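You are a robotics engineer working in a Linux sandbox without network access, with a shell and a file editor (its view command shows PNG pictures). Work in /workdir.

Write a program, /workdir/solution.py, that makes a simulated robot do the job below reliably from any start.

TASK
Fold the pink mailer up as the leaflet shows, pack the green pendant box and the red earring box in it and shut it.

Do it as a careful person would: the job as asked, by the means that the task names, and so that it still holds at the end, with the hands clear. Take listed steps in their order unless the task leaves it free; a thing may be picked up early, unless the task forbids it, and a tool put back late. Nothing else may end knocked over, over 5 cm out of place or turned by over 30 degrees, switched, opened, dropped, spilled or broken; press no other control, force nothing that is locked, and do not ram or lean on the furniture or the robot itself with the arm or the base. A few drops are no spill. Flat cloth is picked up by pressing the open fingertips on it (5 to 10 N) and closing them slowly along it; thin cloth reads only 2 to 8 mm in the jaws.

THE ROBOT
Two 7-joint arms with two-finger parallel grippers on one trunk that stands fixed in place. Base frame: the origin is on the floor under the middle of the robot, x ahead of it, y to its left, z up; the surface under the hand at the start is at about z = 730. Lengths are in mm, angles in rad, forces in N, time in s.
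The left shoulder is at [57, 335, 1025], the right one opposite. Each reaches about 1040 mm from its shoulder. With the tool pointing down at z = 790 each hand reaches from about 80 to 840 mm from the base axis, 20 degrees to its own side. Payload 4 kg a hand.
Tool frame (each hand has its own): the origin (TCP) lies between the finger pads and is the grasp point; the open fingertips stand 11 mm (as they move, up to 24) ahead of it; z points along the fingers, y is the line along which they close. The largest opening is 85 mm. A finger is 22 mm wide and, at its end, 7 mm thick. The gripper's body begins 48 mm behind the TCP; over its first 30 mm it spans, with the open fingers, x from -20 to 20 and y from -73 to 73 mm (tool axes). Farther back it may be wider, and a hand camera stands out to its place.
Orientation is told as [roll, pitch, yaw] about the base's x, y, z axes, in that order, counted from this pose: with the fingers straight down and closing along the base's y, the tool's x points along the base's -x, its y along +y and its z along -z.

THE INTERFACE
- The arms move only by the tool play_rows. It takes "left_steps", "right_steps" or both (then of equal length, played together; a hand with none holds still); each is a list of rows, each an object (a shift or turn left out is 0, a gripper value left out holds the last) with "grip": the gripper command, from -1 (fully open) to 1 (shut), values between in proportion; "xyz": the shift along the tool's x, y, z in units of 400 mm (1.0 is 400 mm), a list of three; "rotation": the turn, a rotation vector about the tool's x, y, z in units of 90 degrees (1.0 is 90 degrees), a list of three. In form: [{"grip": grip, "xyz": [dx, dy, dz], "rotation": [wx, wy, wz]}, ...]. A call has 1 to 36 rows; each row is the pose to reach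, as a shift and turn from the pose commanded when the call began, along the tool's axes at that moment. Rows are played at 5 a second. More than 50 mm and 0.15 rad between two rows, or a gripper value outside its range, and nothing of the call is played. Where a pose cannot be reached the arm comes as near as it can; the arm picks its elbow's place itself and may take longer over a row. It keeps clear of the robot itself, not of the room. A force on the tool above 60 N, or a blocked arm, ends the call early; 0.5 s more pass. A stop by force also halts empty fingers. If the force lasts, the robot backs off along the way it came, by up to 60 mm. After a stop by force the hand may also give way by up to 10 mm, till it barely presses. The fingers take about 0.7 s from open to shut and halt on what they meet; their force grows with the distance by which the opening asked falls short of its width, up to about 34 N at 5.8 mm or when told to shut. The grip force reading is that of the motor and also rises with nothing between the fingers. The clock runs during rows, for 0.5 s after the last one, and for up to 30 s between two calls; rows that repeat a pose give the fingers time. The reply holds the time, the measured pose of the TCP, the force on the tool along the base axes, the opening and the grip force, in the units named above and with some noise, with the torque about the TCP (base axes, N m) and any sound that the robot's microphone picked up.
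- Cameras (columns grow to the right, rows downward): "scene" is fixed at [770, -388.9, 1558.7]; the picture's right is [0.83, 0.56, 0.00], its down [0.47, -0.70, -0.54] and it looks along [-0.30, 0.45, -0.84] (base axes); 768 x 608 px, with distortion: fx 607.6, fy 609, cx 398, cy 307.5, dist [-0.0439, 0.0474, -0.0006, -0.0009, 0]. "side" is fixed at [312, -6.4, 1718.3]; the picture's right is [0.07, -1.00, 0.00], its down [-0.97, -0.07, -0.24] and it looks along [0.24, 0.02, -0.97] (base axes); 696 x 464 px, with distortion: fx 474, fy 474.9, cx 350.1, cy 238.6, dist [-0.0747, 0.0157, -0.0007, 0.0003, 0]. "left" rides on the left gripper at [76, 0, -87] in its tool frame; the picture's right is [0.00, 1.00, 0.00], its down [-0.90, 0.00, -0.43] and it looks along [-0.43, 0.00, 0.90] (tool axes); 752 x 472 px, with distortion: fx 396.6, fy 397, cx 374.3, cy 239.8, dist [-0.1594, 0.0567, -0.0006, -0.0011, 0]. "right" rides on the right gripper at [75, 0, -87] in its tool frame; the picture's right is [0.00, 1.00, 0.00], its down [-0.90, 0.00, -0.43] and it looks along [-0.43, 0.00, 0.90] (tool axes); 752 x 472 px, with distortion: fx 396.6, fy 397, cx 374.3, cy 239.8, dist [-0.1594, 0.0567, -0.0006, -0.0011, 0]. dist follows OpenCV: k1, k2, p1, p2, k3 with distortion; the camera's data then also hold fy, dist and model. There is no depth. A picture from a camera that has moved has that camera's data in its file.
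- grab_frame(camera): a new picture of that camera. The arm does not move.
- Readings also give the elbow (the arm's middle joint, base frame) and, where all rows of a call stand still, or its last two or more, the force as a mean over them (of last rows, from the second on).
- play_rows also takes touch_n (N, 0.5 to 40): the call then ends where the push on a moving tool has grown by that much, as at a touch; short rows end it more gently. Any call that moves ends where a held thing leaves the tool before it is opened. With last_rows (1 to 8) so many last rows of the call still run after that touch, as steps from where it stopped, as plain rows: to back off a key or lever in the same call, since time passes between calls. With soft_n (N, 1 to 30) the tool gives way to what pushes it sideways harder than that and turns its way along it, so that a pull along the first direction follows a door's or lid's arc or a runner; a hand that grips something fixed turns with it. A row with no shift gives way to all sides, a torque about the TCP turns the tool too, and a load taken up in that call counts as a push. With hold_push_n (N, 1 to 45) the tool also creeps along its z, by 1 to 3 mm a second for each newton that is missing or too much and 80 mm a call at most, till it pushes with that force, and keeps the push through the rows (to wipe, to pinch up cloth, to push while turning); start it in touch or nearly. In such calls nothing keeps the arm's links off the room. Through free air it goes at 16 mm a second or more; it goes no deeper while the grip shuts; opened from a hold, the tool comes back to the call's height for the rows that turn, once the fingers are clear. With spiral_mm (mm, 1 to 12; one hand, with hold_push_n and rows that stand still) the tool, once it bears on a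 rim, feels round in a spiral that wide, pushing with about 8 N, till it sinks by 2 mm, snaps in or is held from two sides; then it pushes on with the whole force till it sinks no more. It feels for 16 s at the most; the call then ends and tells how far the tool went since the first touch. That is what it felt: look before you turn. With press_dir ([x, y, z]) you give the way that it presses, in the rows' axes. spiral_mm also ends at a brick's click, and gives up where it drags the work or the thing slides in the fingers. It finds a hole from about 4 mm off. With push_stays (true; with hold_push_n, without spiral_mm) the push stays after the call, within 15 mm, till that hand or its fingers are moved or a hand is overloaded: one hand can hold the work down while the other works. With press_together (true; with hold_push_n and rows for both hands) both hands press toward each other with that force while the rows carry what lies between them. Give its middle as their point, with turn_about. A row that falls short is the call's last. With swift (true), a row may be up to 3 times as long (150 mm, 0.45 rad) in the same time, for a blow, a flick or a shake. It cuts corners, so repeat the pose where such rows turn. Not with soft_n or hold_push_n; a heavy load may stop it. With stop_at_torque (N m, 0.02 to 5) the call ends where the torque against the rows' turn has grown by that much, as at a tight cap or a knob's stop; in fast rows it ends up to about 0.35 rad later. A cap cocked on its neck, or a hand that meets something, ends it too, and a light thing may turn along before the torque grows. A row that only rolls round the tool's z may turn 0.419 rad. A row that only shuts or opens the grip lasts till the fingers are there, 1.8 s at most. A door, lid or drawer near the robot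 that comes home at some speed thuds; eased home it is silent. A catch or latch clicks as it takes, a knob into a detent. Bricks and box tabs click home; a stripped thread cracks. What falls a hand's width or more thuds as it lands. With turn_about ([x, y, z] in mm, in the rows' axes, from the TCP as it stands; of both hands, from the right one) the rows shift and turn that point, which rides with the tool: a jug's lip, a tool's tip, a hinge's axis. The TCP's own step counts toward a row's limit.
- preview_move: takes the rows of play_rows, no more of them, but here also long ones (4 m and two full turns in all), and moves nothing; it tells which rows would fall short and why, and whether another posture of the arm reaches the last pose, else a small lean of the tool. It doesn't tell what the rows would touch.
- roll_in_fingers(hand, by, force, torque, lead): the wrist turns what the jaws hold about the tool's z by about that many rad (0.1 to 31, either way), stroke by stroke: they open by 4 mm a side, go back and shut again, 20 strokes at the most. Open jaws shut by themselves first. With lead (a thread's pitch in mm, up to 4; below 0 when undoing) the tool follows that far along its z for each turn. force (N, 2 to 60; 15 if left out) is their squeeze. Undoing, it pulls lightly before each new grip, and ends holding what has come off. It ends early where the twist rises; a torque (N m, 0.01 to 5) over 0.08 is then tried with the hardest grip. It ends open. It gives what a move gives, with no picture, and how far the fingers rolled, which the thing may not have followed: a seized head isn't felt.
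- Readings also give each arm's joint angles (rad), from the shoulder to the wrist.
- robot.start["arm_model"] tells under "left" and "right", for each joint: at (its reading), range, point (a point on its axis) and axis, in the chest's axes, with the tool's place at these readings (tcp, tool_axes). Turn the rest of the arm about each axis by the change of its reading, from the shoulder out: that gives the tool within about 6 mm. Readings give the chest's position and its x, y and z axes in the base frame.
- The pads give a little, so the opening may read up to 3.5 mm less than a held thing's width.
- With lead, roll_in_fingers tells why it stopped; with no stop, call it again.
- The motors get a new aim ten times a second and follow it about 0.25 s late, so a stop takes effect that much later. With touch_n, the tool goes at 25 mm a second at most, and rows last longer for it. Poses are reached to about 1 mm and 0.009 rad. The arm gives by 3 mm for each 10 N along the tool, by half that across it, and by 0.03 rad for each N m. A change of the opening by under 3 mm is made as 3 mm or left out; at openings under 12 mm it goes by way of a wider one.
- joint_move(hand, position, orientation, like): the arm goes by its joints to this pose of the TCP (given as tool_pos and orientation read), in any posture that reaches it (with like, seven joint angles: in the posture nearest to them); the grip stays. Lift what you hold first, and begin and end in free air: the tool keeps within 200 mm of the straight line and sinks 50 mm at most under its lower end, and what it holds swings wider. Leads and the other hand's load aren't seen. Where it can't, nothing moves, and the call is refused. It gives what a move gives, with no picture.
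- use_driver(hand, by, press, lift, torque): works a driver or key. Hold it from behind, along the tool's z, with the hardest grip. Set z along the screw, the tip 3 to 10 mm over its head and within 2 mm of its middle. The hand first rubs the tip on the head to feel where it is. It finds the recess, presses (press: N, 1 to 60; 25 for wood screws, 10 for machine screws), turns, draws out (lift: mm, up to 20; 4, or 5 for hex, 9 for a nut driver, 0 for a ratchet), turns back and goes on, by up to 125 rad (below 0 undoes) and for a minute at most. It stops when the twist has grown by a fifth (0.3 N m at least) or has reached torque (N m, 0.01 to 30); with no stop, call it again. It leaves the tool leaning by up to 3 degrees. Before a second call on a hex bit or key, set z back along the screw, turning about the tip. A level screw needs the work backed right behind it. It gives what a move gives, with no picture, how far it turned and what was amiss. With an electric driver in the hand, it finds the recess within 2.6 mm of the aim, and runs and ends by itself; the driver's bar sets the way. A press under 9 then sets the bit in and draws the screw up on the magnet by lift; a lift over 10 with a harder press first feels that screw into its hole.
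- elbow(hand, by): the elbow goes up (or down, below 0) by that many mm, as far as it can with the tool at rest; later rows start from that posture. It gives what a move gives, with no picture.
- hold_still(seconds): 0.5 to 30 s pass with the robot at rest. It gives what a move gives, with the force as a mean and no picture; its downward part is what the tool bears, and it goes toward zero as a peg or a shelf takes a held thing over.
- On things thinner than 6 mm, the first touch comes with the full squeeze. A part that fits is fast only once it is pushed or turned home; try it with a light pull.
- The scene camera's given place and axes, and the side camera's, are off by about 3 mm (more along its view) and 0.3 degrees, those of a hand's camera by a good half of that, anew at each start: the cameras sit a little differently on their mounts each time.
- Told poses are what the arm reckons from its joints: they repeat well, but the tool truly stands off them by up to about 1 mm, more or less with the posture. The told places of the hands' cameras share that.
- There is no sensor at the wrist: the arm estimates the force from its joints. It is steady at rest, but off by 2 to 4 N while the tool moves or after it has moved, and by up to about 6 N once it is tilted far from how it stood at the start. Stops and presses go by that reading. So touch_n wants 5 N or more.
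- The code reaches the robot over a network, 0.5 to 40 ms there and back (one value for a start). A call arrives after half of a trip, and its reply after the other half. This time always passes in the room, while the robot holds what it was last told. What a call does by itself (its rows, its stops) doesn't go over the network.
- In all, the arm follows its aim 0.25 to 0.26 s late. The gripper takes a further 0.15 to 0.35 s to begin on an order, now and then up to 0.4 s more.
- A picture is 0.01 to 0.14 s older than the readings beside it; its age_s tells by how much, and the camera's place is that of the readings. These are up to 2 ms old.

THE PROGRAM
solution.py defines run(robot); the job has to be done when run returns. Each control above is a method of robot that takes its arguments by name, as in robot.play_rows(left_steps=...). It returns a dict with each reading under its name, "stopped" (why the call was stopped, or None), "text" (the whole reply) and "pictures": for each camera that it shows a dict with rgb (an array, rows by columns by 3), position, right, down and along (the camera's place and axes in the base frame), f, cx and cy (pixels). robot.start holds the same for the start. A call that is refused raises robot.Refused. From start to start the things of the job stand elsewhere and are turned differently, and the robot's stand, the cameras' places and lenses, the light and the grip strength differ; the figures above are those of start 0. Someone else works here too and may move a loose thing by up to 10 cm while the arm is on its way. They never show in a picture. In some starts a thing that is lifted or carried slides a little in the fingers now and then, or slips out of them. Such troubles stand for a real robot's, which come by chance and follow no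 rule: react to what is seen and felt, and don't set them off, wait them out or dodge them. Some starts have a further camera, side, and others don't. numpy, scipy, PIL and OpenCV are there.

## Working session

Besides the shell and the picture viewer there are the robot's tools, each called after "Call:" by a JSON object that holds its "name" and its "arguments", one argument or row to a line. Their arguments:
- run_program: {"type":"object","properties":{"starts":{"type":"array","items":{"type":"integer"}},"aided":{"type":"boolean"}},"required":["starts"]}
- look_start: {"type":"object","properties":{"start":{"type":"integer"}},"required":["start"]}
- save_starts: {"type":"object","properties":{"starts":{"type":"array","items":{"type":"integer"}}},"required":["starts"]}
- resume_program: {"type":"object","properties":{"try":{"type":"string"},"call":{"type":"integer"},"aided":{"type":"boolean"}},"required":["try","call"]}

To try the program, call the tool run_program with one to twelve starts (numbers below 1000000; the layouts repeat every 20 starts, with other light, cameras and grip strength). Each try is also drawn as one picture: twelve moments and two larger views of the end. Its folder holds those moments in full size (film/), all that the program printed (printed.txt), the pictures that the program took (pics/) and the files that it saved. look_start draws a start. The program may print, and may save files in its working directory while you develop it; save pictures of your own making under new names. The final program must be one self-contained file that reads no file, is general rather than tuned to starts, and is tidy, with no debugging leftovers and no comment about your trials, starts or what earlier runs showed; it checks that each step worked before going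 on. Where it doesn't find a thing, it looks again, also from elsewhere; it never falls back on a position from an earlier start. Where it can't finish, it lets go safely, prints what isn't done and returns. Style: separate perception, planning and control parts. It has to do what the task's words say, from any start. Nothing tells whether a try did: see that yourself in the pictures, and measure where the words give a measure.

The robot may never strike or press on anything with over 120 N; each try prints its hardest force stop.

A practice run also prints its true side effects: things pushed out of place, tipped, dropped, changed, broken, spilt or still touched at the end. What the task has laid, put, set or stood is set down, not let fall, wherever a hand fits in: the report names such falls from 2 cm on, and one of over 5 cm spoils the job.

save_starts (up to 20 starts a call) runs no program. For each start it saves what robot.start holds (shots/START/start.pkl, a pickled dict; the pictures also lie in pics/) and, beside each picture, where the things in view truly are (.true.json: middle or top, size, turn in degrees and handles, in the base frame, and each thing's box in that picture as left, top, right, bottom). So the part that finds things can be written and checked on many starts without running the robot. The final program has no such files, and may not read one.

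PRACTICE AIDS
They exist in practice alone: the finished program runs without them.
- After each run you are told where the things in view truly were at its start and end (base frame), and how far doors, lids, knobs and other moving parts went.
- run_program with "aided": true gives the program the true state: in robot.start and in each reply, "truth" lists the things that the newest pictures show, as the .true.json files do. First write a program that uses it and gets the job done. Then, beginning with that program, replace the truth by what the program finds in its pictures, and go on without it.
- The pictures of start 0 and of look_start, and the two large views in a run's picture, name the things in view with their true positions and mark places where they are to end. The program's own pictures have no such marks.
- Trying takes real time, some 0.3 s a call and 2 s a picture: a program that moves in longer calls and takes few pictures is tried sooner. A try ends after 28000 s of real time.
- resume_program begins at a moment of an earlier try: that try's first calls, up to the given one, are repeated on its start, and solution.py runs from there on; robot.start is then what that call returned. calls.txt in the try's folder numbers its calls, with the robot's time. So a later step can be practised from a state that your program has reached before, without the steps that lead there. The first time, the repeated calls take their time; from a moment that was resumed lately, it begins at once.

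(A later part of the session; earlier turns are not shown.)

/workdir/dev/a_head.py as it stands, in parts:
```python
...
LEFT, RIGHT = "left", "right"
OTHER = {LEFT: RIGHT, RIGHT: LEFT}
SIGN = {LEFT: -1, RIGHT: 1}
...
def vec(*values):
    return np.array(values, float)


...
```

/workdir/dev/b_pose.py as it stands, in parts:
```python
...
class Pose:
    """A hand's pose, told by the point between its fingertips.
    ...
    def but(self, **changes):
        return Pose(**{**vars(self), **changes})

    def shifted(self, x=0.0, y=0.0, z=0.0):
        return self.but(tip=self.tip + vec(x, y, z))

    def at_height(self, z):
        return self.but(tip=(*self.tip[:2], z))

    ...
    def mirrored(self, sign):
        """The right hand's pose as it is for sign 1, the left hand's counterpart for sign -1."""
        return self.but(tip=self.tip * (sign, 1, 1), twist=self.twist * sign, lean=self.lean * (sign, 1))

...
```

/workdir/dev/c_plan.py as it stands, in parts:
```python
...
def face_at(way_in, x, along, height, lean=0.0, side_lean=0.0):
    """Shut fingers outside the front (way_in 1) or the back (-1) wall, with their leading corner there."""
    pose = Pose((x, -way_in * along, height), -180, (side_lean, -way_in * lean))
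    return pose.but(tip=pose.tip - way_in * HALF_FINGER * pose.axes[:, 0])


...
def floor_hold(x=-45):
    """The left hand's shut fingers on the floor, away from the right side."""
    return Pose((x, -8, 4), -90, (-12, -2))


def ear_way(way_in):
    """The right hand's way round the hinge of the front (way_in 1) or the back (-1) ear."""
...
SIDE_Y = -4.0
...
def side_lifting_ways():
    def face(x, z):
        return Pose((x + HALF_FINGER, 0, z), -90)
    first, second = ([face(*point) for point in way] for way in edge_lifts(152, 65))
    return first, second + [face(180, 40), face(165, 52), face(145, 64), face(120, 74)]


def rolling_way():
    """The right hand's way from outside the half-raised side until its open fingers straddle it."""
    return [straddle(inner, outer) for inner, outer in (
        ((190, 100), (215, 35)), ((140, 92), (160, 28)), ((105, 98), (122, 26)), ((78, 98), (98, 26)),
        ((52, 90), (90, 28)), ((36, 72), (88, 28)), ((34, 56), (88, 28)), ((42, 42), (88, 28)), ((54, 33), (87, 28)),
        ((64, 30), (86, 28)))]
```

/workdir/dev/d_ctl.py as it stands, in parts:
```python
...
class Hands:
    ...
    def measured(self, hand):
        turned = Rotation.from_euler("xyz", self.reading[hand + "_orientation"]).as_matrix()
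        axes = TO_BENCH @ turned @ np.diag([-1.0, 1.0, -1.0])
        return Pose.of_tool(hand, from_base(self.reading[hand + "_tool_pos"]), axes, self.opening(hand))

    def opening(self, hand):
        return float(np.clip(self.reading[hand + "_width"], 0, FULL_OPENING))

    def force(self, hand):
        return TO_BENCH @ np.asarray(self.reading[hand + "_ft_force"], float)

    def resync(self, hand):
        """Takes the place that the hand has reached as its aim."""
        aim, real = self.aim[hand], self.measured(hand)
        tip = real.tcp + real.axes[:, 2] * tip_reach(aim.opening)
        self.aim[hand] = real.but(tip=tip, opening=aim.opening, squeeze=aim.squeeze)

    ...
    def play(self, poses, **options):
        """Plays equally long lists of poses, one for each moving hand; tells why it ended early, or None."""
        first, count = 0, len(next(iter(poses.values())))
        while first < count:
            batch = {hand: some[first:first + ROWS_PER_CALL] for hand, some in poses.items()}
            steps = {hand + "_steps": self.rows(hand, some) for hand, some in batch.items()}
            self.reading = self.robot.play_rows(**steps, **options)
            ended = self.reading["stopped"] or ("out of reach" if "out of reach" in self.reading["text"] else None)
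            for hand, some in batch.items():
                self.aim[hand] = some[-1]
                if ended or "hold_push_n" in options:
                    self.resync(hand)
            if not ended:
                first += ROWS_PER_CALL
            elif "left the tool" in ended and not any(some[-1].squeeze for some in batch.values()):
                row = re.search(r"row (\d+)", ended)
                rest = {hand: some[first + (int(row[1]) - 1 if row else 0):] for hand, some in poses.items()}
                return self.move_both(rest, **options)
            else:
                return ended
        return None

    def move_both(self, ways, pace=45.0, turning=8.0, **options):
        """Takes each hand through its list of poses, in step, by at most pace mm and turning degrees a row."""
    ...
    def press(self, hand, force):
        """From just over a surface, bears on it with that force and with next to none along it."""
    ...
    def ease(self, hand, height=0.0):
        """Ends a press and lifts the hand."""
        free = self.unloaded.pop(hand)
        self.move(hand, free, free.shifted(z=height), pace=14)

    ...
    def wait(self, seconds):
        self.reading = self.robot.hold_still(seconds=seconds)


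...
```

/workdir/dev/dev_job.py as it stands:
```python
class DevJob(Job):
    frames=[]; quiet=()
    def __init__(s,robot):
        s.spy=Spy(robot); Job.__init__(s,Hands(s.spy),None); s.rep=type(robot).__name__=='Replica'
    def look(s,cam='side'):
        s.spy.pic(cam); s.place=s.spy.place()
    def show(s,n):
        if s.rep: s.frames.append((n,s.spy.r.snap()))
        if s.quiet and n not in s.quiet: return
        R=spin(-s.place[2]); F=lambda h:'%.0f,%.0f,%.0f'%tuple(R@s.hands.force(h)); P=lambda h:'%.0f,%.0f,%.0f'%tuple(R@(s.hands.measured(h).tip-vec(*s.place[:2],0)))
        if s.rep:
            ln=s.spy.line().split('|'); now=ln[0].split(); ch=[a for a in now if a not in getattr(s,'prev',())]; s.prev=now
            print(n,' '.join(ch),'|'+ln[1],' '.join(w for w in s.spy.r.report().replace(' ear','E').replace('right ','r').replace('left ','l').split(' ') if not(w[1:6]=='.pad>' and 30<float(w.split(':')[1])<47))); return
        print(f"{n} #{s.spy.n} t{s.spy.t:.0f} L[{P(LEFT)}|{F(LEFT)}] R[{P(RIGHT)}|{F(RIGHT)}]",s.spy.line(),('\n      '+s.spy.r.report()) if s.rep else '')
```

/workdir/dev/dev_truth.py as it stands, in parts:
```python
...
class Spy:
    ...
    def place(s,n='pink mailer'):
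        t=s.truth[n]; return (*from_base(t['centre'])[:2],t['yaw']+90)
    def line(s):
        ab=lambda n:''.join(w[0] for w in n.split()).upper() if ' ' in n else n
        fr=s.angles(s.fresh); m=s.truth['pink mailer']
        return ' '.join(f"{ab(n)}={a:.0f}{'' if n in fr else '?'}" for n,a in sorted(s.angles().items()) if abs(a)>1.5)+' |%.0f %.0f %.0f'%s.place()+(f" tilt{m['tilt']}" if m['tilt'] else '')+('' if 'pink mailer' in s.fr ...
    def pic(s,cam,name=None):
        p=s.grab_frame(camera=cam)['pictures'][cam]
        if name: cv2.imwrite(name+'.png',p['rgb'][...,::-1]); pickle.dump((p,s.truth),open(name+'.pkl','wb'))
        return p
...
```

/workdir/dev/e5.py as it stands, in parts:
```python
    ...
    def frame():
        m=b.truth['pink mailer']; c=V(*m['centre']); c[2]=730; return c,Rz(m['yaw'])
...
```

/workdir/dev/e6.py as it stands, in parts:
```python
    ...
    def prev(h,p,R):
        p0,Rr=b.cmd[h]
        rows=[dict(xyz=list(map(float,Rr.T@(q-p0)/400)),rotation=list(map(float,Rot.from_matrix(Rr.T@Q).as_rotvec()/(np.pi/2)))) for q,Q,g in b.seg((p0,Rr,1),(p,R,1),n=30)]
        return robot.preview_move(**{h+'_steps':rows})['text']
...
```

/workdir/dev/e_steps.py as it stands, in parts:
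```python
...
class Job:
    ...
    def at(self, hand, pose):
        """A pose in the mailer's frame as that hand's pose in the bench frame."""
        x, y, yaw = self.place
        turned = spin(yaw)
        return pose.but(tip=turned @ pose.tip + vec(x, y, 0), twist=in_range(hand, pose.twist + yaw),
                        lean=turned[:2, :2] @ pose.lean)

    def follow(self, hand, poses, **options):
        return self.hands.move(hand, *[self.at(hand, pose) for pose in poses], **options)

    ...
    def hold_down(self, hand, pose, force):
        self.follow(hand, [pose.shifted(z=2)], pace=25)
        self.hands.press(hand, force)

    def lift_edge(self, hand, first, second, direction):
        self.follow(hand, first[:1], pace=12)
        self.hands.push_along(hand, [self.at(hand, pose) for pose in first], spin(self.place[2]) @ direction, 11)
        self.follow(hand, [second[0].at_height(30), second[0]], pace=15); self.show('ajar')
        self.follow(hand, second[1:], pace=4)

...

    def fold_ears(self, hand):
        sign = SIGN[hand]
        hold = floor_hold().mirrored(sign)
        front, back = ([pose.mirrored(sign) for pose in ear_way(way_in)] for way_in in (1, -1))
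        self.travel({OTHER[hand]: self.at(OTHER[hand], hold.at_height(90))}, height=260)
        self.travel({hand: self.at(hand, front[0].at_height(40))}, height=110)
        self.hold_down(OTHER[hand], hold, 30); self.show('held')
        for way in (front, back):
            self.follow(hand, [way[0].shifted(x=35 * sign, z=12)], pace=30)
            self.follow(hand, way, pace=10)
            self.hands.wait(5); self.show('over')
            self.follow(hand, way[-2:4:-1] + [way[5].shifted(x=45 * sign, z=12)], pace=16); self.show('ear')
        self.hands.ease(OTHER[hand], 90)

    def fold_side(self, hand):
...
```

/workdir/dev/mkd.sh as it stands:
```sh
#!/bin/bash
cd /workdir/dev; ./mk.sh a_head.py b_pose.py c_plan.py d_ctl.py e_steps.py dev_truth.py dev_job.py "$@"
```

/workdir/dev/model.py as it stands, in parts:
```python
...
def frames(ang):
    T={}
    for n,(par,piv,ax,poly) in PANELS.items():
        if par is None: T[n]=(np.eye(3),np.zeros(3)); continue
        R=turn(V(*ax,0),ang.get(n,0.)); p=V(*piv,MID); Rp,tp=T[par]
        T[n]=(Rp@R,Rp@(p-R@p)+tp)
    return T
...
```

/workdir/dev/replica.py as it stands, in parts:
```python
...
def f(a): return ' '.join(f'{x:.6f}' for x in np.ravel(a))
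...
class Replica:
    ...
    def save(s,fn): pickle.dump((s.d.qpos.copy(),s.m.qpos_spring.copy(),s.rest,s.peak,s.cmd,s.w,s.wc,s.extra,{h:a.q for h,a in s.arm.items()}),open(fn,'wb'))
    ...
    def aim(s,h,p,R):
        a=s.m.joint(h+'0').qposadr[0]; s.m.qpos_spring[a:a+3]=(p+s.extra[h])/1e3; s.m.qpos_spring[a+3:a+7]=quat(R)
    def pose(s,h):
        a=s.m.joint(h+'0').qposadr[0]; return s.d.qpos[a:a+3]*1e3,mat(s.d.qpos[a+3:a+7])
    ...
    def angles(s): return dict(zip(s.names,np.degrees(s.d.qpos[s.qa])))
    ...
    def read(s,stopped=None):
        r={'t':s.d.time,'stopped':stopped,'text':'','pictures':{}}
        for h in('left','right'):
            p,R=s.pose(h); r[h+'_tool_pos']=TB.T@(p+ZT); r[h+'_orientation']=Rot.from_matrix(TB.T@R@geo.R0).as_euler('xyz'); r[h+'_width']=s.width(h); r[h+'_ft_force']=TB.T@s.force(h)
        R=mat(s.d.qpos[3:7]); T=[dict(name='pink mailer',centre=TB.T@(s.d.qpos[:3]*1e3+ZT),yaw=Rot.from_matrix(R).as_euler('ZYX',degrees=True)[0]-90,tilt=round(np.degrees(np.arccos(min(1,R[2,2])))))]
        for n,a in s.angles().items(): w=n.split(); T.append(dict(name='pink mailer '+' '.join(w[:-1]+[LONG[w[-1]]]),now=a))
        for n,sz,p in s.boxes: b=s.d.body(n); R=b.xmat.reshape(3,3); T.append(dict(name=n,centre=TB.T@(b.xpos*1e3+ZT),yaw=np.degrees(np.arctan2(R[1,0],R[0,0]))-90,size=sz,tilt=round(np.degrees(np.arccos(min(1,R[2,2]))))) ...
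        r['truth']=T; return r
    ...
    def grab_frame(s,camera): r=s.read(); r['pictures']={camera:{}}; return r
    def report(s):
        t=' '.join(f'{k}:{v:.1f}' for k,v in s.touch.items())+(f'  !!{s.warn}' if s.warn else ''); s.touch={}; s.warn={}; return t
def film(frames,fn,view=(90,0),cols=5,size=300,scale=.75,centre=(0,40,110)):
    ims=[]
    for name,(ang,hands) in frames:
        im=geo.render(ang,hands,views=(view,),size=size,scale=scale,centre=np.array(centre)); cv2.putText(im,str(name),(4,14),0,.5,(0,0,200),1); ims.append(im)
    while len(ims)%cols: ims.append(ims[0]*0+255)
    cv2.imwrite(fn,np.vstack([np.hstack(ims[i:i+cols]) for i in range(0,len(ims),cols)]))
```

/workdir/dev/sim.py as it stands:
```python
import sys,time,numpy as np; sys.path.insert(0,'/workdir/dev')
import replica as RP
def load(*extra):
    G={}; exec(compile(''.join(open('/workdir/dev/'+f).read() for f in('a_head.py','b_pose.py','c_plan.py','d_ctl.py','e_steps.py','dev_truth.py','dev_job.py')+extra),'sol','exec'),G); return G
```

View /workdir/view/f.png

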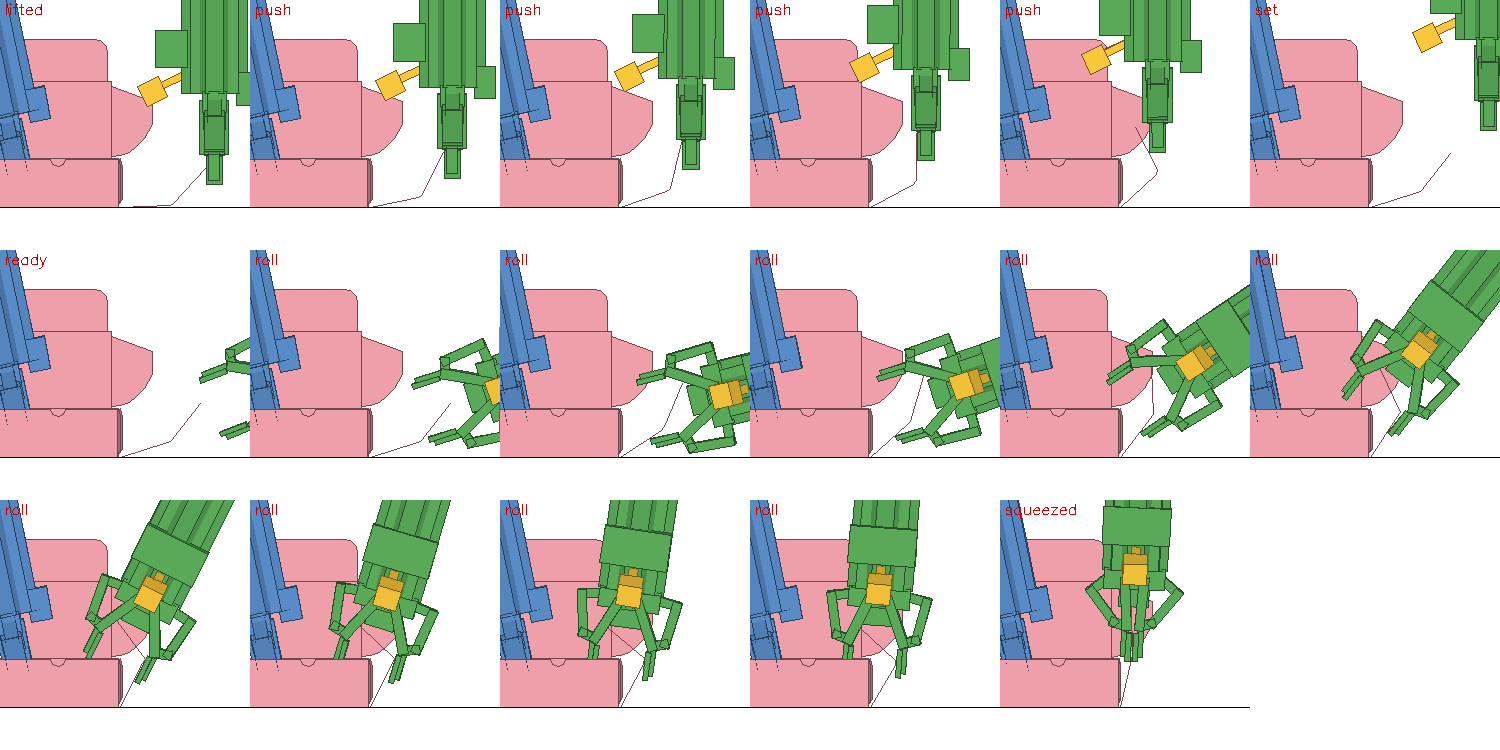

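```bash
cd /workdir/dev; python - <<'E'
s=open('c_plan.py').read()
a=s.index("        ((190, 100), (215, 35))")
s=s[:a]+'''        ((180, 42), (186, 32)), ((150, 50), (161, 31)), ((126, 66), (146, 31)), ((102, 80), (126, 32)),
        ((76, 92), (104, 34)), ((52, 90), (89, 34)), ((38, 72), (87, 32)), ((38, 56), (87, 30)), ((45, 43), (87, 29)),
        ((55, 34), (86, 28)), ((64, 30), (86, 28)))]
'''
open('c_plan.py','w').write(s)
E
cat > s2.py <<'E'
from sim import *
G=load(); globals().update({k:v for k,v in G.items() if not k.startswith('__')})
r=RP.Replica((-125,426,6)); r.load('/tmp/a4.pkl'); j=DevJob(r); j.look(); j.quiet=('roll','squeezed')
j.fold_side(RIGHT); RP.film(j.frames[-12:],'/workdir/view/f.png',view=(0,0),cols=6,size=220,centre=(90,0,100),scale=.85); r.save('/tmp/a5.pkl')
E
python s2.py
```

```text
roll back=82 front=82 RBE=83 RFE=85 RI=18 RO=32 RT=23 |-129 400 1 R.pad>rinner:14.4 R.foll>rinner:5.0 R.fing>rinner:1.0
roll RI=23 RO=50 RT=30 |-129 400 1 R.fing>rinner:0.5 R.pad>rinner:2.0
roll back=81 RBE=84 RI=21 RO=67 RT=29 |-129 400 1 R.pad>rinner:2.1
roll RBE=86 RFE=87 RI=27 RO=76 RT=34 |-129 400 1 R.pad>rinner:2.7 rfrontE>router:0.3 rbackE>router:0.2
roll RBE=87 RI=34 RO=80 RT=42 |-129 400 1 rbackE>router:0.6 R.pad>rinner:2.8 rfrontE>router:0.4
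roll RBE=88 RFE=88 RI=45 RO=83 RT=52 |-129 400 1 rbackE>router:0.2 R.pad>rinner:1.6 R.pad>router:1.2
roll RI=53 RO=82 RT=62 |-129 400 1 rbackE>router:0.6 R.pad>router:1.1 R.pad>rinner:3.4
roll RBE=89 RFE=89 RI=64 RO=86 RT=67 |-129 400 1 rbackE>router:0.9 R.pad>router:5.7 R.pad>rinner:3.7 rfrontE>router:0.2 rbackE>rinner:3.5
roll back=82 RI=73 RO=88 RT=75 |-129 400 1 rbackE>router:1.4 R.pad>router:9.5 R.pad>rinner:3.3 rbackE>rtop:6.3 rbackE>rinner:3.3
roll RI=84 RT=77 |-129 400 1 rbackE>rtop:11.7 rbackE>rinner:8.1 R.pad>router:8.1 R.pad>rinner:7.2 rbackE>router:2.1  !!{'hands': 34.02}
squeezed RI=103 RO=89 |-129 400 1 rbackE>router:0.6 rbackE>rtop:56.3 rbackE>rinner:46.9 rfrontE>router:4.2 rfrontE>rinner:15.4  !!{'hands': 34.65}
```

View /workdir/view/f.png

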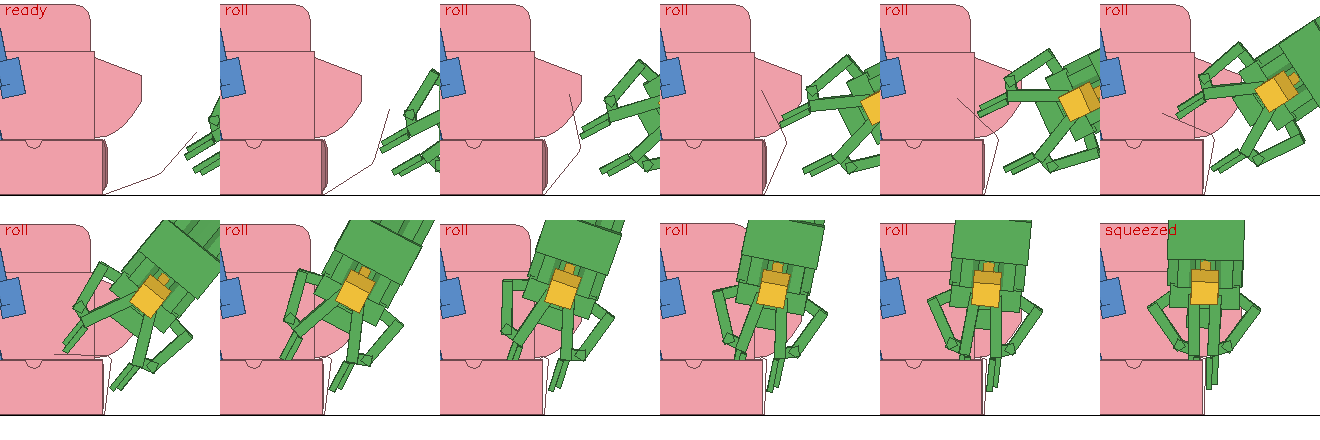

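```bash
cd /workdir/dev; python - <<'E'
s=open('e_steps.py').read()
a=s.index('    def fold_ears')
s=s[:a]+'''    def swap(self, goals):
        """Brings hands out to their own sides of the standing mailer, turns them there and takes them in
        to poses in its frame."""
        ways = {}
        for hand, goal in goals.items():
            start, goal = self.hands.aim[hand], self.at(hand, goal)
            park = self.at(hand, Pose((215 * SIGN[hand], -25, 130), 0))
            ways[hand] = [start.at_height(max(start.tip[2], 95)), park.but(twist=start.twist, opening=start.opening),
                          park.but(twist=goal.twist, opening=goal.opening), goal.at_height(max(goal.tip[2], 95)), goal]
        self.hands.move_both(ways)

    def fold_ears(self, hand):
        sign = SIGN[hand]
        hold = floor_hold().mirrored(sign)
        front, back = ([pose.mirrored(sign) for pose in ear_way(way_in)] for way_in in (1, -1))
        self.swap({OTHER[hand]: hold.at_height(40), hand: front[0].shifted(x=35 * sign, z=12)})
        self.hold_down(OTHER[hand], hold, 30); self.show('held')
        for way in (front, back):
            self.follow(hand, [way[0].shifted(x=35 * sign, z=12)], pace=30)
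            self.follow(hand, way, pace=10)
            self.hands.wait(5); self.show('over')
            self.follow(hand, way[-2:4:-1] + [way[5].shifted(x=45 * sign, z=12)], pace=16); self.show('ear')
        self.hands.ease(OTHER[hand], 10)

    def fold_side(self, hand, pinched):
        sign = SIGN[hand]
        hold = floor_hold().mirrored(sign)
        first, second, roll = ([pose.mirrored(sign) for pose in way] for way in (*side_lifting_ways(), rolling_way()))
        if pinched:
            self.swap({hand: second[0].at_height(40)})
            self.hands.press(OTHER[hand], 25)
        else:
            self.swap({OTHER[hand]: hold.at_height(40), hand: second[0].at_height(40)})
            self.hold_down(OTHER[hand], hold, 42)
        self.show('held')
        self.lift_edge(hand, first, second[:6], vec(-sign, 0, 0)); self.show('lifted')
        self.follow(hand, second[6:], pace=8); self.show('push')
        self.follow(hand, [second[-1].shifted(x=110 * sign, z=30)], pace=20); self.show('set')
        self.follow(hand, [roll[0].shifted(x=50 * sign), roll[0].shifted(x=15 * sign)], pace=20)
        self.follow(hand, roll[:6], pace=8); self.show('roll')
        for p in roll[6:]: self.follow(hand, [p], pace=8); self.show('roll')
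        self.follow(hand, [roll[-1].but(tip=(80 * sign, SIDE_Y, 28), lean=(3 * sign, -3), opening=9, squeeze=True)] * 6); self.show('squeezed')
        self.hands.ease(OTHER[hand], 0 if pinched else 10)
'''
open('e_steps.py','w').write(s)
s=open('dev_job.py').read()
s=s.replace("s.spy.line(),('\\n      '+s.spy.r.report()) if s.rep else '')","s.changes())")
s+='''    def changes(s):
        ln=s.spy.line().replace('?','').split('|'); now=ln[0].split(); ch=[a for a in now if a not in getattr(s,'prev',())]; s.prev=now
        return ' '.join(ch)+' |'+ln[1]
'''
open('dev_job.py','w').write(s)
E
cat > t4.py <<'E'
def run(robot):
    j=DevJob(robot); j.look()
    j.follow(LEFT,[face_at(-1,45,130,80,side_lean=-12,lean=25),face_at(-1,45,190,200,side_lean=-12),Pose((-190,170,200),-180),Pose((-215,0,130),-180)])
    j.fold_ears(RIGHT); j.look(); j.fold_ears(LEFT); j.look(); j.fold_side(LEFT,False); print(j.hands.reading['left_width'])
    j.spy.pic('scene','a'); j.spy.pic('left','b')
E
cat > s2.py <<'E'
from sim import *
G=load('t4.py')
r=RP.Replica((-125,426,6)); r.load('/tmp/a3.pkl'); G['DevJob'].quiet=('held','ear','squeezed'); G['Spy'].pic=lambda s,*a:s.grab_frame(camera='side'); G['run'](r)
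E
python s2.py; ./mkd.sh t4.py
```

```text
held back=81 front=82 |-127 399 -0 L.pad>floor:30.0
ear RFE=85 |-128 399 -0 R.pad>rfrontE:11.5
ear back=82 RBE=83 |-128 400 1 R.pad>rbackE:11.0
held  |-128 400 1 L.pad>floor:26.2 R.pad>floor:29.9
ear LFE=85 |-128 400 1 L.pad>lfrontE:10.6
ear LBE=83 |-127 402 -0 L.pad>lbackE:11.4
held  |-127 402 -0 
squeezed LBE=90 LFE=89 LI=102 LO=89 LT=78 |-127 402 -0 L.pad>linner:47.7 L.foll>linner:5.2 L.knuck>linner:1.1 L.fing>linner:0.9 lfrontE>louter:3.8 lbackE>louter:2.1 lbackE>linner:49.9 lbackE>ltop:63.0 lfrontE>linner:14.2  !!{'hands': 34.12}
8.683423574548854
ok
```

Call:
{"name": "resume_program", "arguments": {
  "try": "020_start18",
  "call": 49,
  "aided": true
}}

```text
start 18: the program ran to its end; ended at 250 s after 55 calls; force stops 0; side effects: tee tray was pushed out of place; order mailer left side is still touched; order mailer left inner is still touched; picture: runs/021_start18/film.png
truly, at the start (base frame, mm): pink mailer middle [426.0, 125.0, 731.0], turned -84.0 degrees; green pendant box middle [702.0, -121.0, 740.0], turned -113.0 degrees; pink mailer inside top [430.0, 125.0, 733.0], turned -84.0 degrees; red earring box middle [562.0, -76.0, 741.0], turned -82.0 degrees; pink mailer left back ear middle [500.0, 237.0, 731.0], turned to 0.0 degrees (shut 90.0, open 0.0); pink mailer back wall middle [512.0, 134.0, 731.0], turned to -0.0 degrees (shut 90.0, open 0.0); pink mailer left lid wing middle [586.0, 238.0, 731.0], turned to 0.0 degrees (shut 90.0, open 0.0); pink mailer left outer wall middle [414.0, 240.0, 731.0], turned to -0.0 degrees (shut 90.0, open 0.0); pink mailer left wall top middle [410.0, 276.0, 731.0], turned to 0.0 degrees (shut 90.0, open 0.0); pink mailer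 lid middle [596.0, 143.0, 731.0], turned to -0.0 degrees (shut 90.0, open 0.0); pink mailer left inner wall middle [406.0, 311.0, 731.0], turned to 0.0 degrees (shut 90.0, open 0.0); folded teal t-shirt middle [515.0, -252.0, 760.0], turned -89.0 degrees; pink mailer left front ear middle [330.0, 219.0, 731.0], turned to -0.0 degrees (shut 90.0, open 0.0); pink mailer right back ear middle [521.0, 31.0, 731.0], turned to 0.0 degrees (shut 90.0, open 0.0); pink mailer tuck flap middle [677.0, 151.0, 731.0], turned to -0.0 degrees (shut 90.0, open 0.0); pink mailer front wall middle [340.0, 116.0, 731.0], turned to 0.0 degrees (shut 90.0, open 0.0)
truly, at the end (base frame, mm): pink mailer middle [401.0, 133.0, 733.0], turned -90.0 degrees; green pendant box middle [702.0, -121.0, 740.0], turned -113.0 degrees; pink mailer inside top [405.0, 133.0, 734.0], turned -90.0 degrees; red earring box middle [562.0, -76.0, 741.0], turned -82.0 degrees; pink mailer left inner wall middle [401.0, 204.0, 771.0], turned to 123.1 degrees (shut 90.0, open 0.0); pink mailer left wall top middle [401.0, 215.0, 799.0], turned to 40.2 degrees (shut 90.0, open 0.0); pink mailer left outer wall middle [401.0, 217.0, 764.0], turned to 90.3 degrees (shut 90.0, open 0.0); pink mailer left front ear middle [364.0, 214.0, 767.0], turned to 89.8 degrees (shut 90.0, open 0.0); pink mailer left back ear middle [440.0, 214.0, 768.0], turned to 89.8 degrees (shut 90.0, open 0.0); pink mailer right front ear middle [364.0, 53.0, 770.0], turned to 86.3 degrees (shut 90.0, open 0.0); pink mailer right back ear middle [440.0, 51.0, 771.0], turned to 83.3 degrees (shut 90.0, open 0.0); pink mailer front wall middle [340.0, 134.0, 764.0], turned to 77.5 degrees (shut 90.0, open 0.0); pink mailer back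 wall middle [463.0, 134.0, 765.0], turned to 75.5 degrees (shut 90.0, open 0.0); pink mailer right outer wall middle [401.0, 17.0, 735.0], turned to 0.0 degrees (shut 90.0, open 0.0); pink mailer left lid wing middle [484.0, 231.0, 845.0], turned to 0.1 degrees (shut 90.0, open 0.0); pink mailer right lid wing middle [484.0, 39.0, 849.0], turned to 0.3 degrees (shut 90.0, open 0.0)
truly, parts that move: pink mailer left back ear turns from 90 (shut) to 0 (open) degrees: 0 at the start, -9.2 to 146.4 on the way, 89.8 at the end; pink mailer back wall turns from 90 (shut) to 0 (open) degrees: -0 at the start, -0.1 to 140.7 on the way, 75.5 at the end; pink mailer left lid wing turns from 90 (shut) to 0 (open) degrees: 0 at the start, 0 to 0.2 on the way, 0.1 at the end; pink mailer left outer wall turns from 90 (shut) to 0 (open) degrees: -0 at the start, -0.2 to 90.3 on the way, 90.3 at the end; pink mailer left wall top turns from 90 (shut) to 0 (open) degrees: 0 at the start, -0.2 to 40.2 on the way, 40.2 at the end; pink mailer lid turns from 90 (shut) to 0 (open) degrees: -0 at the start, -0 to 1.3 on the way, 0.4 at the end; pink mailer left inner wall turns from 90 (shut) to 0 (open) degrees: 0 at the start, 0 to 126.6 on the way, 123.1 at the end; pink mailer left front ear turns from 90 (shut) to 0 (open) degrees: -0 at the start, -16.5 to 148.9 on the way, 89.8 at the end
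held #6 t134 L[-46,-9,5|2,1,28] R[143,-79,26|1,-1,2] back=80 front=84 LFE=-4 RFE=-4 |-127 401 0
over #9 t145 L[-46,-9,5|1,1,28] R[58,-30,14|0,2,2] front=77 RFE=149 |-127 401 0
ear #10 t147 L[-46,-9,5|1,1,28] R[147,-30,26|1,-2,3] RFE=86 |-127 401 0
over #13 t158 L[-46,-9,5|1,1,28] R[58,30,14|2,-1,3] back=75 RBE=144 |-127 401 0
ear #14 t160 L[-46,-9,5|1,1,29] R[147,29,26|-1,-0,2] RBE=83 |-127 401 0
held #21 t176 L[-142,-79,27|1,3,-2] R[46,-8,5|3,-2,30]  |-128 401 0
over #24 t186 L[-58,-32,15|2,1,-1] R[46,-8,5|3,-2,30] front=78 LFE=148 |-128 401 0
ear #25 t188 L[-146,-31,27|1,0,-2] R[46,-8,5|3,-2,30] front=77 LFE=86 |-128 401 0
over #28 t200 L[-57,30,14|1,3,-1] R[46,-7,5|3,-2,30] LBE=146 |-128 401 0
ear #29 t203 L[-147,29,26|2,3,-1] R[46,-7,5|3,-2,30] back=74 LBE=86 |-128 401 0
held #36 t215 L[-236,-1,41|2,1,0] R[46,-8,4|1,-1,40]  |-128 401 0
ajar #40 t222 L[-237,-0,0|2,1,1] R[46,-8,4|1,-1,41] LI=6 |-128 401 0
lifted #41 t226 L[-210,0,33|-3,0,2] R[46,-8,4|1,-1,40] LI=34 LT=13 |-127 401 0
push #42 t229 L[-132,0,74|-1,1,0] R[46,-8,4|1,-1,41] LI=83 LO=30 LT=12 |-127 401 0
set #43 t231 L[-242,0,105|2,2,1] R[46,-8,4|1,-1,40] LI=39 |-127 401 0
roll #45 t239 L[-73,-3,64|-2,3,5] R[46,-8,4|1,-1,41] LI=70 LO=78 LT=8 |-127 401 0
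roll #46 t240 L[-63,-4,53|1,2,0] R[46,-8,4|1,-1,41] LBE=88 LFE=88 LI=85 LO=85 LT=11 |-127 401 0
roll #47 t241 L[-63,-4,43|-0,2,-1] R[46,-8,4|1,-1,40] LBE=89 LFE=89 LI=102 LO=89 |-127 401 0
roll #48 t242 L[-66,-4,37|4,1,-1] R[46,-8,4|1,-1,40] LI=119 LO=88 LT=10 |-127 401 0
  #49 play_rows: stopped in row 1 (left hand): the held thing left the tool; the commanded pose is now the measured o 
roll #50 t245 L[-70,-3,31|4,-0,2] R[46,-8,5|2,-2,3] LBE=90 LFE=90 LI=127 LO=90 LT=18 |-129 401 0
roll #51 t246 L[-74,-3,30|3,0,7] R[46,-8,5|0,-1,2] back=75 LI=125 LT=28 |-130 401 0
squeezed #52 t248 L[-80,-3,30|2,2,7] R[46,-8,5|-0,-0,3] LI=124 LT=38 |-133 401 0
19.5
```

View /workdir/runs/021_start18/film.png

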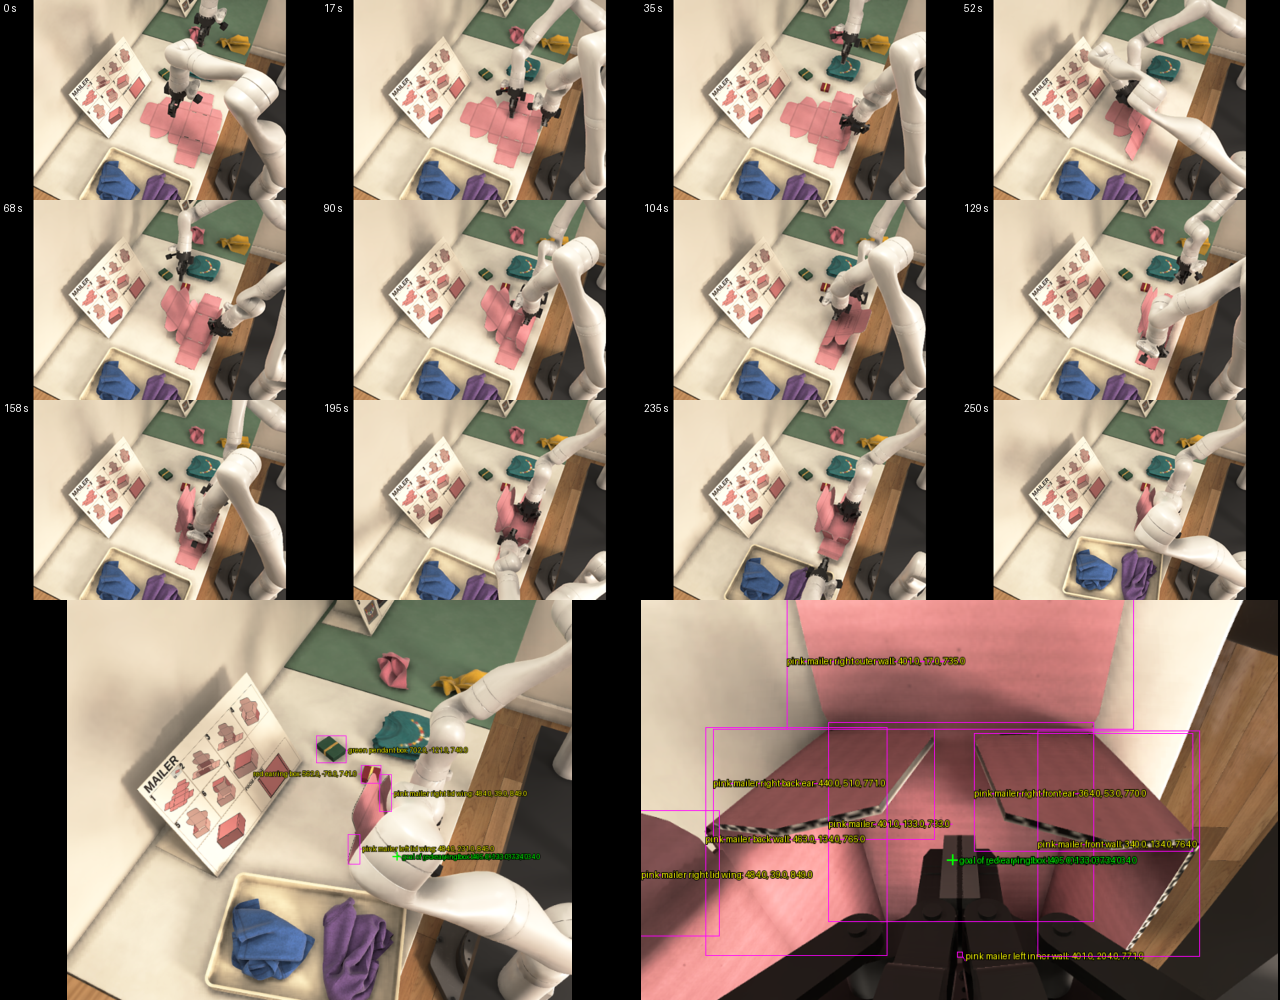

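```bash
cd /workdir; ls runs/021_start18 runs/021_start18/*/ | head -50 | tr '\n' ' '; sed -n '84,106p' runs/021_start18/calls.txt | tr '\n' ';'
```

```text
runs/021_start18: a.pkl a.png b.pkl b.png calls.txt film film.png pics printed.txt solution.py  runs/021_start18/film/: 00_0s.png 01_17s.png 02_35s.png 03_52s.png 04_68s.png 05_90s.png 06_104s.png 07_129s.png 08_158s.png 09_195s.png 10_235s.png 11_250s.png  runs/021_start18/pics/: 068_side.json 068_side.png 069_side.json 069_side.png 089_side.json 089_side.png 107_side.json 107_side.png 134_scene.json 134_scene.png 135_left.json 135_left.png 84 213.7 s play_rows;85 214.6 s play_rows;86 215.9 s play_rows;87 220.1 s play_rows;88 221.0 s play_rows;89 222.1 s play_rows;90 225.8 s play_rows;91 228.9 s play_rows;92 230.8 s play_rows;93 234.5 s play_rows;94 239.4 s play_rows;95 240.5 s play_rows;96 241.4 s play_rows;97 242.3 s play_rows;98 244.3 s play_rows;99 245.0 s play_rows;100 246.2 s play_rows;101 248.5 s play_rows;102 249.6 s play_rows;103 249.7 s grab_frame;104 249.7 s grab_frame;
```

```bash
cd /workdir/dev; python - <<'E'
s=open('dev_job.py').read()
a=s.index('    def changes')
s=s[:a]+'''    def changes(s):
        A=s.spy.angles(); prev=getattr(s,'prev',{}); ab=lambda n:''.join(w[0] for w in n.split()).upper() if ' ' in n else n
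        ch={n:a for n,a in sorted(A.items()) if abs(a-prev.get(n,0))>1.2}; s.prev={**prev,**ch}
        return ' '.join(f'{ab(n)}={a:.0f}' for n,a in ch.items())+' |'+s.spy.line().split('|')[1]+' w%.0f,%.0f'%(s.hands.opening(LEFT),s.hands.opening(RIGHT))
'''
s=s.replace('''        if s.rep:
            ln=s.spy.line().split('|'); now=ln[0].split(); ch=[a for a in now if a not in getattr(s,'prev',())]; s.prev=now
            print(n,' '.join(ch),'|'+ln[1],''','''        if s.rep:
            print(n,s.changes(),''')
open('dev_job.py','w').write(s)
s=open('d_ctl.py').read()
s=s.replace('''            for hand, some in batch.items():
                self.aim[hand] = some[-1]
                if ended or "hold_push_n" in options:
                    self.resync(hand)
''','''            self.aim.update({hand: some[-1] for hand, some in batch.items()})
            for hand in SIGN if self.reading["stopped"] else batch if ended or "hold_push_n" in options else ():
                self.resync(hand)
''')
open('d_ctl.py','w').write(s)
E
cat > t5.py <<'E'
def run(robot):
    j=DevJob(robot); h=j.hands; j.look(); j.spy.pic('left'); j.spy.pic('scene'); j.look(); h.aim[LEFT]=h.aim[LEFT].but(squeeze=True); j.show('start')
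    h.wait(8); j.show('waited')
    top=Pose((80,0,63),-270,(0,-4),50)
    j.follow(RIGHT,[Pose((46,-8,100),-270,(12,-2)),top.at_height(100),top.at_height(76)]); j.show('over')
    j.follow(RIGHT,[top.at_height(55)],pace=5); j.show('pressed')
    L=h.aim[LEFT]
    def P(z,w,sq=False): return Pose((-80,-4,z),0,(-3,-3),w,sq)
    j.follow(LEFT,[P(30,30)]*4); j.show('eased')
    j.follow(LEFT,[P(30,9,True)]*6); j.show('again')
    h.wait(4); j.show('waited')
    j.follow(LEFT,[P(15,9,True)],pace=4); j.show('down')
    j.follow(LEFT,[P(30,9,True)]*2+[P(30,40)]*4); j.show('open')
    j.follow(LEFT,[P(30,70)]*4); j.show('open')
E
./mkd.sh t5.py
```

```text
ok
```

Call:
{"name": "resume_program", "arguments": {
  "try": "021_start18",
  "call": 102,
  "aided": true
}}

```text
start 18: the program ran to its end; ended at 274 s after 13 calls; force stops 0; side effects: tee tray was pushed out of place; order mailer right front ear is still touched; order mailer right back ear is still touched; order mailer left inner is still touched; picture: runs/022_start18/film.png
truly, at the start (base frame, mm): pink mailer middle [426.0, 125.0, 731.0], turned -84.0 degrees; green pendant box middle [702.0, -121.0, 740.0], turned -113.0 degrees; pink mailer inside top [430.0, 125.0, 733.0], turned -84.0 degrees; red earring box middle [562.0, -76.0, 741.0], turned -82.0 degrees; pink mailer left back ear middle [500.0, 237.0, 731.0], turned to 0.0 degrees (shut 90.0, open 0.0); pink mailer back wall middle [512.0, 134.0, 731.0], turned to -0.0 degrees (shut 90.0, open 0.0); pink mailer left lid wing middle [586.0, 238.0, 731.0], turned to 0.0 degrees (shut 90.0, open 0.0); pink mailer left outer wall middle [414.0, 240.0, 731.0], turned to -0.0 degrees (shut 90.0, open 0.0); pink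 mailer left wall top middle [410.0, 276.0, 731.0], turned to 0.0 degrees (shut 90.0, open 0.0); pink mailer lid middle [596.0, 143.0, 731.0], turned to -0.0 degrees (shut 90.0, open 0.0); pink mailer left inner wall middle [406.0, 311.0, 731.0], turned to 0.0 degrees (shut 90.0, open 0.0); folded teal t-shirt middle [515.0, -252.0, 760.0], turned -89.0 degrees; pink mailer left front ear middle [330.0, 219.0, 731.0], turned to -0.0 degrees (shut 90.0, open 0.0); pink mailer right back ear middle [521.0, 31.0, 731.0], turned to 0.0 degrees (shut 90.0, open 0.0); pink mailer tuck flap middle [677.0, 151.0, 731.0], turned to -0.0 degrees (shut 90.0, open 0.0); pink mailer front wall middle [340.0, 116.0, 731.0], turned to 0.0 degrees (shut 90.0, open 0.0)
truly, at the end (base frame, mm): pink mailer middle [401.0, 133.0, 731.0], turned -90.0 degrees; green pendant box middle [702.0, -121.0, 740.0], turned -113.0 degrees; pink mailer inside top [405.0, 133.0, 733.0], turned -90.0 degrees; red earring box middle [562.0, -76.0, 741.0], turned -82.0 degrees; pink mailer left outer wall middle [401.0, 218.0, 764.0], turned to 87.2 degrees (shut 90.0, open 0.0); pink mailer left inner wall middle [401.0, 193.0, 778.0], turned to 97.8 degrees (shut 90.0, open 0.0); pink mailer left wall top middle [401.0, 217.0, 799.0], turned to 42.6 degrees (shut 90.0, open 0.0); pink mailer left front ear middle [368.0, 213.0, 765.0], turned to 89.0 degrees (shut 90.0, open 0.0); pink mailer left back ear middle [437.0, 213.0, 766.0], turned to 88.8 degrees (shut 90.0, open 0.0); pink mailer right front ear middle [367.0, 51.0, 765.0], turned to 85.3 degrees (shut 90.0, open 0.0); pink mailer right back ear middle [437.0, 47.0, 766.0], turned to 76.1 degrees (shut 90.0, open 0.0); pink mailer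 right lid wing middle [473.0, 36.0, 848.0], turned to 0.3 degrees (shut 90.0, open 0.0); pink mailer right outer wall middle [400.0, 17.0, 732.0], turned to 0.0 degrees (shut 90.0, open 0.0); pink mailer front wall middle [343.0, 133.0, 763.0], turned to 83.5 degrees (shut 90.0, open 0.0); pink mailer back wall middle [460.0, 133.0, 764.0], turned to 80.7 degrees (shut 90.0, open 0.0); pink mailer right wall top middle [400.0, -19.0, 732.0], turned to -0.0 degrees (shut 90.0, open 0.0)
truly, parts that move: pink mailer left back ear turns from 90 (shut) to 0 (open) degrees: 0 at the start, -0.7 to 146.4 on the way, 88.8 at the end; pink mailer back wall turns from 90 (shut) to 0 (open) degrees: -0 at the start, -0 to 80.7 on the way, 80.7 at the end; pink mailer left lid wing turns from 90 (shut) to 0 (open) degrees: 0 at the start, 0 to 0.2 on the way, 0.1 at the end; pink mailer left outer wall turns from 90 (shut) to 0 (open) degrees: -0 at the start, -0 to 90.4 on the way, 87.2 at the end; pink mailer left wall top turns from 90 (shut) to 0 (open) degrees: 0 at the start, -0.2 to 59.2 on the way, 42.6 at the end; pink mailer lid turns from 90 (shut) to 0 (open) degrees: -0 at the start, -0 to 0.5 on the way, 0.4 at the end; pink mailer left inner wall turns from 90 (shut) to 0 (open) degrees: 0 at the start, 0 to 126.6 on the way, 97.8 at the end; pink mailer left front ear turns from 90 (shut) to 0 (open) degrees: -0 at the start, -4.2 to 148.9 on the way, 89 at the end
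start #4 t250 L[-76,-3,29|1,1,8] R[44,-1,40|-1,0,0] back=76 front=78 LBE=90 LFE=90 LI=123 LO=90 LT=40 RBE=83 RFE=86 |-133 401 0 tilt1 w20,0
waited #5 t258 L[-76,-3,29|-1,1,7] R[44,-1,40|-1,0,-0] back=78 LT=48 |-131 401 0 tilt3 w14,0
over #6 t260 L[-76,-3,29|0,2,4] R[80,-0,75|-0,-0,2] front=79 LT=50 |-129 401 0 tilt3 w14,50
pressed #7 t262 L[-75,-3,29|2,2,4] R[79,-1,62|-0,-3,15] LT=54 RFE=93 |-129 401 0 w10,51
eased #8 t263 L[-79,-5,29|4,3,2] R[79,2,60|-0,0,10] front=82 LI=119 LT=45 RBE=81 RFE=90 |-130 401 0 w30,51
again #9 t265 L[-80,-5,28|-1,-1,1] R[79,1,59|1,0,9] back=79 LI=123 LT=56 RBE=76 RFE=85 |-133 400 0 w10,51
waited #10 t269 L[-80,-5,28|-1,-1,1] R[80,1,59|1,-0,8] LT=58 |-133 401 0 w10,51
down #11 t271 L[-80,-5,27|-5,-6,37] R[80,1,59|1,0,7] LI=120 LT=59 |-133 401 0 w10,51
open #12 t272 L[-78,-4,29|3,1,2] R[80,2,58|1,0,7] front=83 LI=108 LO=89 LT=46 |-133 401 0 w41,51
open #13 t274 L[-79,-5,28|2,1,3] R[80,2,58|1,0,7] back=81 LI=98 LO=87 LT=43 |-133 401 0 w71,51
```

```bash
cd /workdir/dev; cat > t5.py <<'E'
def run(robot):
    j=DevJob(robot); h=j.hands; j.look(); j.spy.pic('left'); j.spy.pic('scene'); j.look()
    def sh(n):
        h.wait(1); A=j.spy.angles(); print(n,np.round(h.measured(LEFT).tip-vec(*j.place[:2],0),1),np.round(h.force(LEFT),1),np.round(h.reading['left_torque'],2),[A['left '+k] for k in('outer','top','inner')],[k for k in('outer','top','inner') if 'left '+k not in j.spy.angles(j.spy.fresh)])
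    face=lambda x,z:Pose((x+11,0,z),-90).mirrored(-1)
    j.follow(LEFT,[face(215,45)]); sh('free')
    j.follow(LEFT,[face(232,45),face(232,4)],pace=10); sh('free')
    for q in((205,10),(190,12),(170,12),(160,12),(140,12),(120,16),(100,22),(88,24)):
        j.follow(LEFT,[face(*q)],pace=6); sh(q)
    h.wait(6); sh('held')
    j.follow(LEFT,[face(120,16),face(160,12),face(215,12)],pace=12); sh('free')
E
./mkd.sh t5.py
```

```text
ok
```

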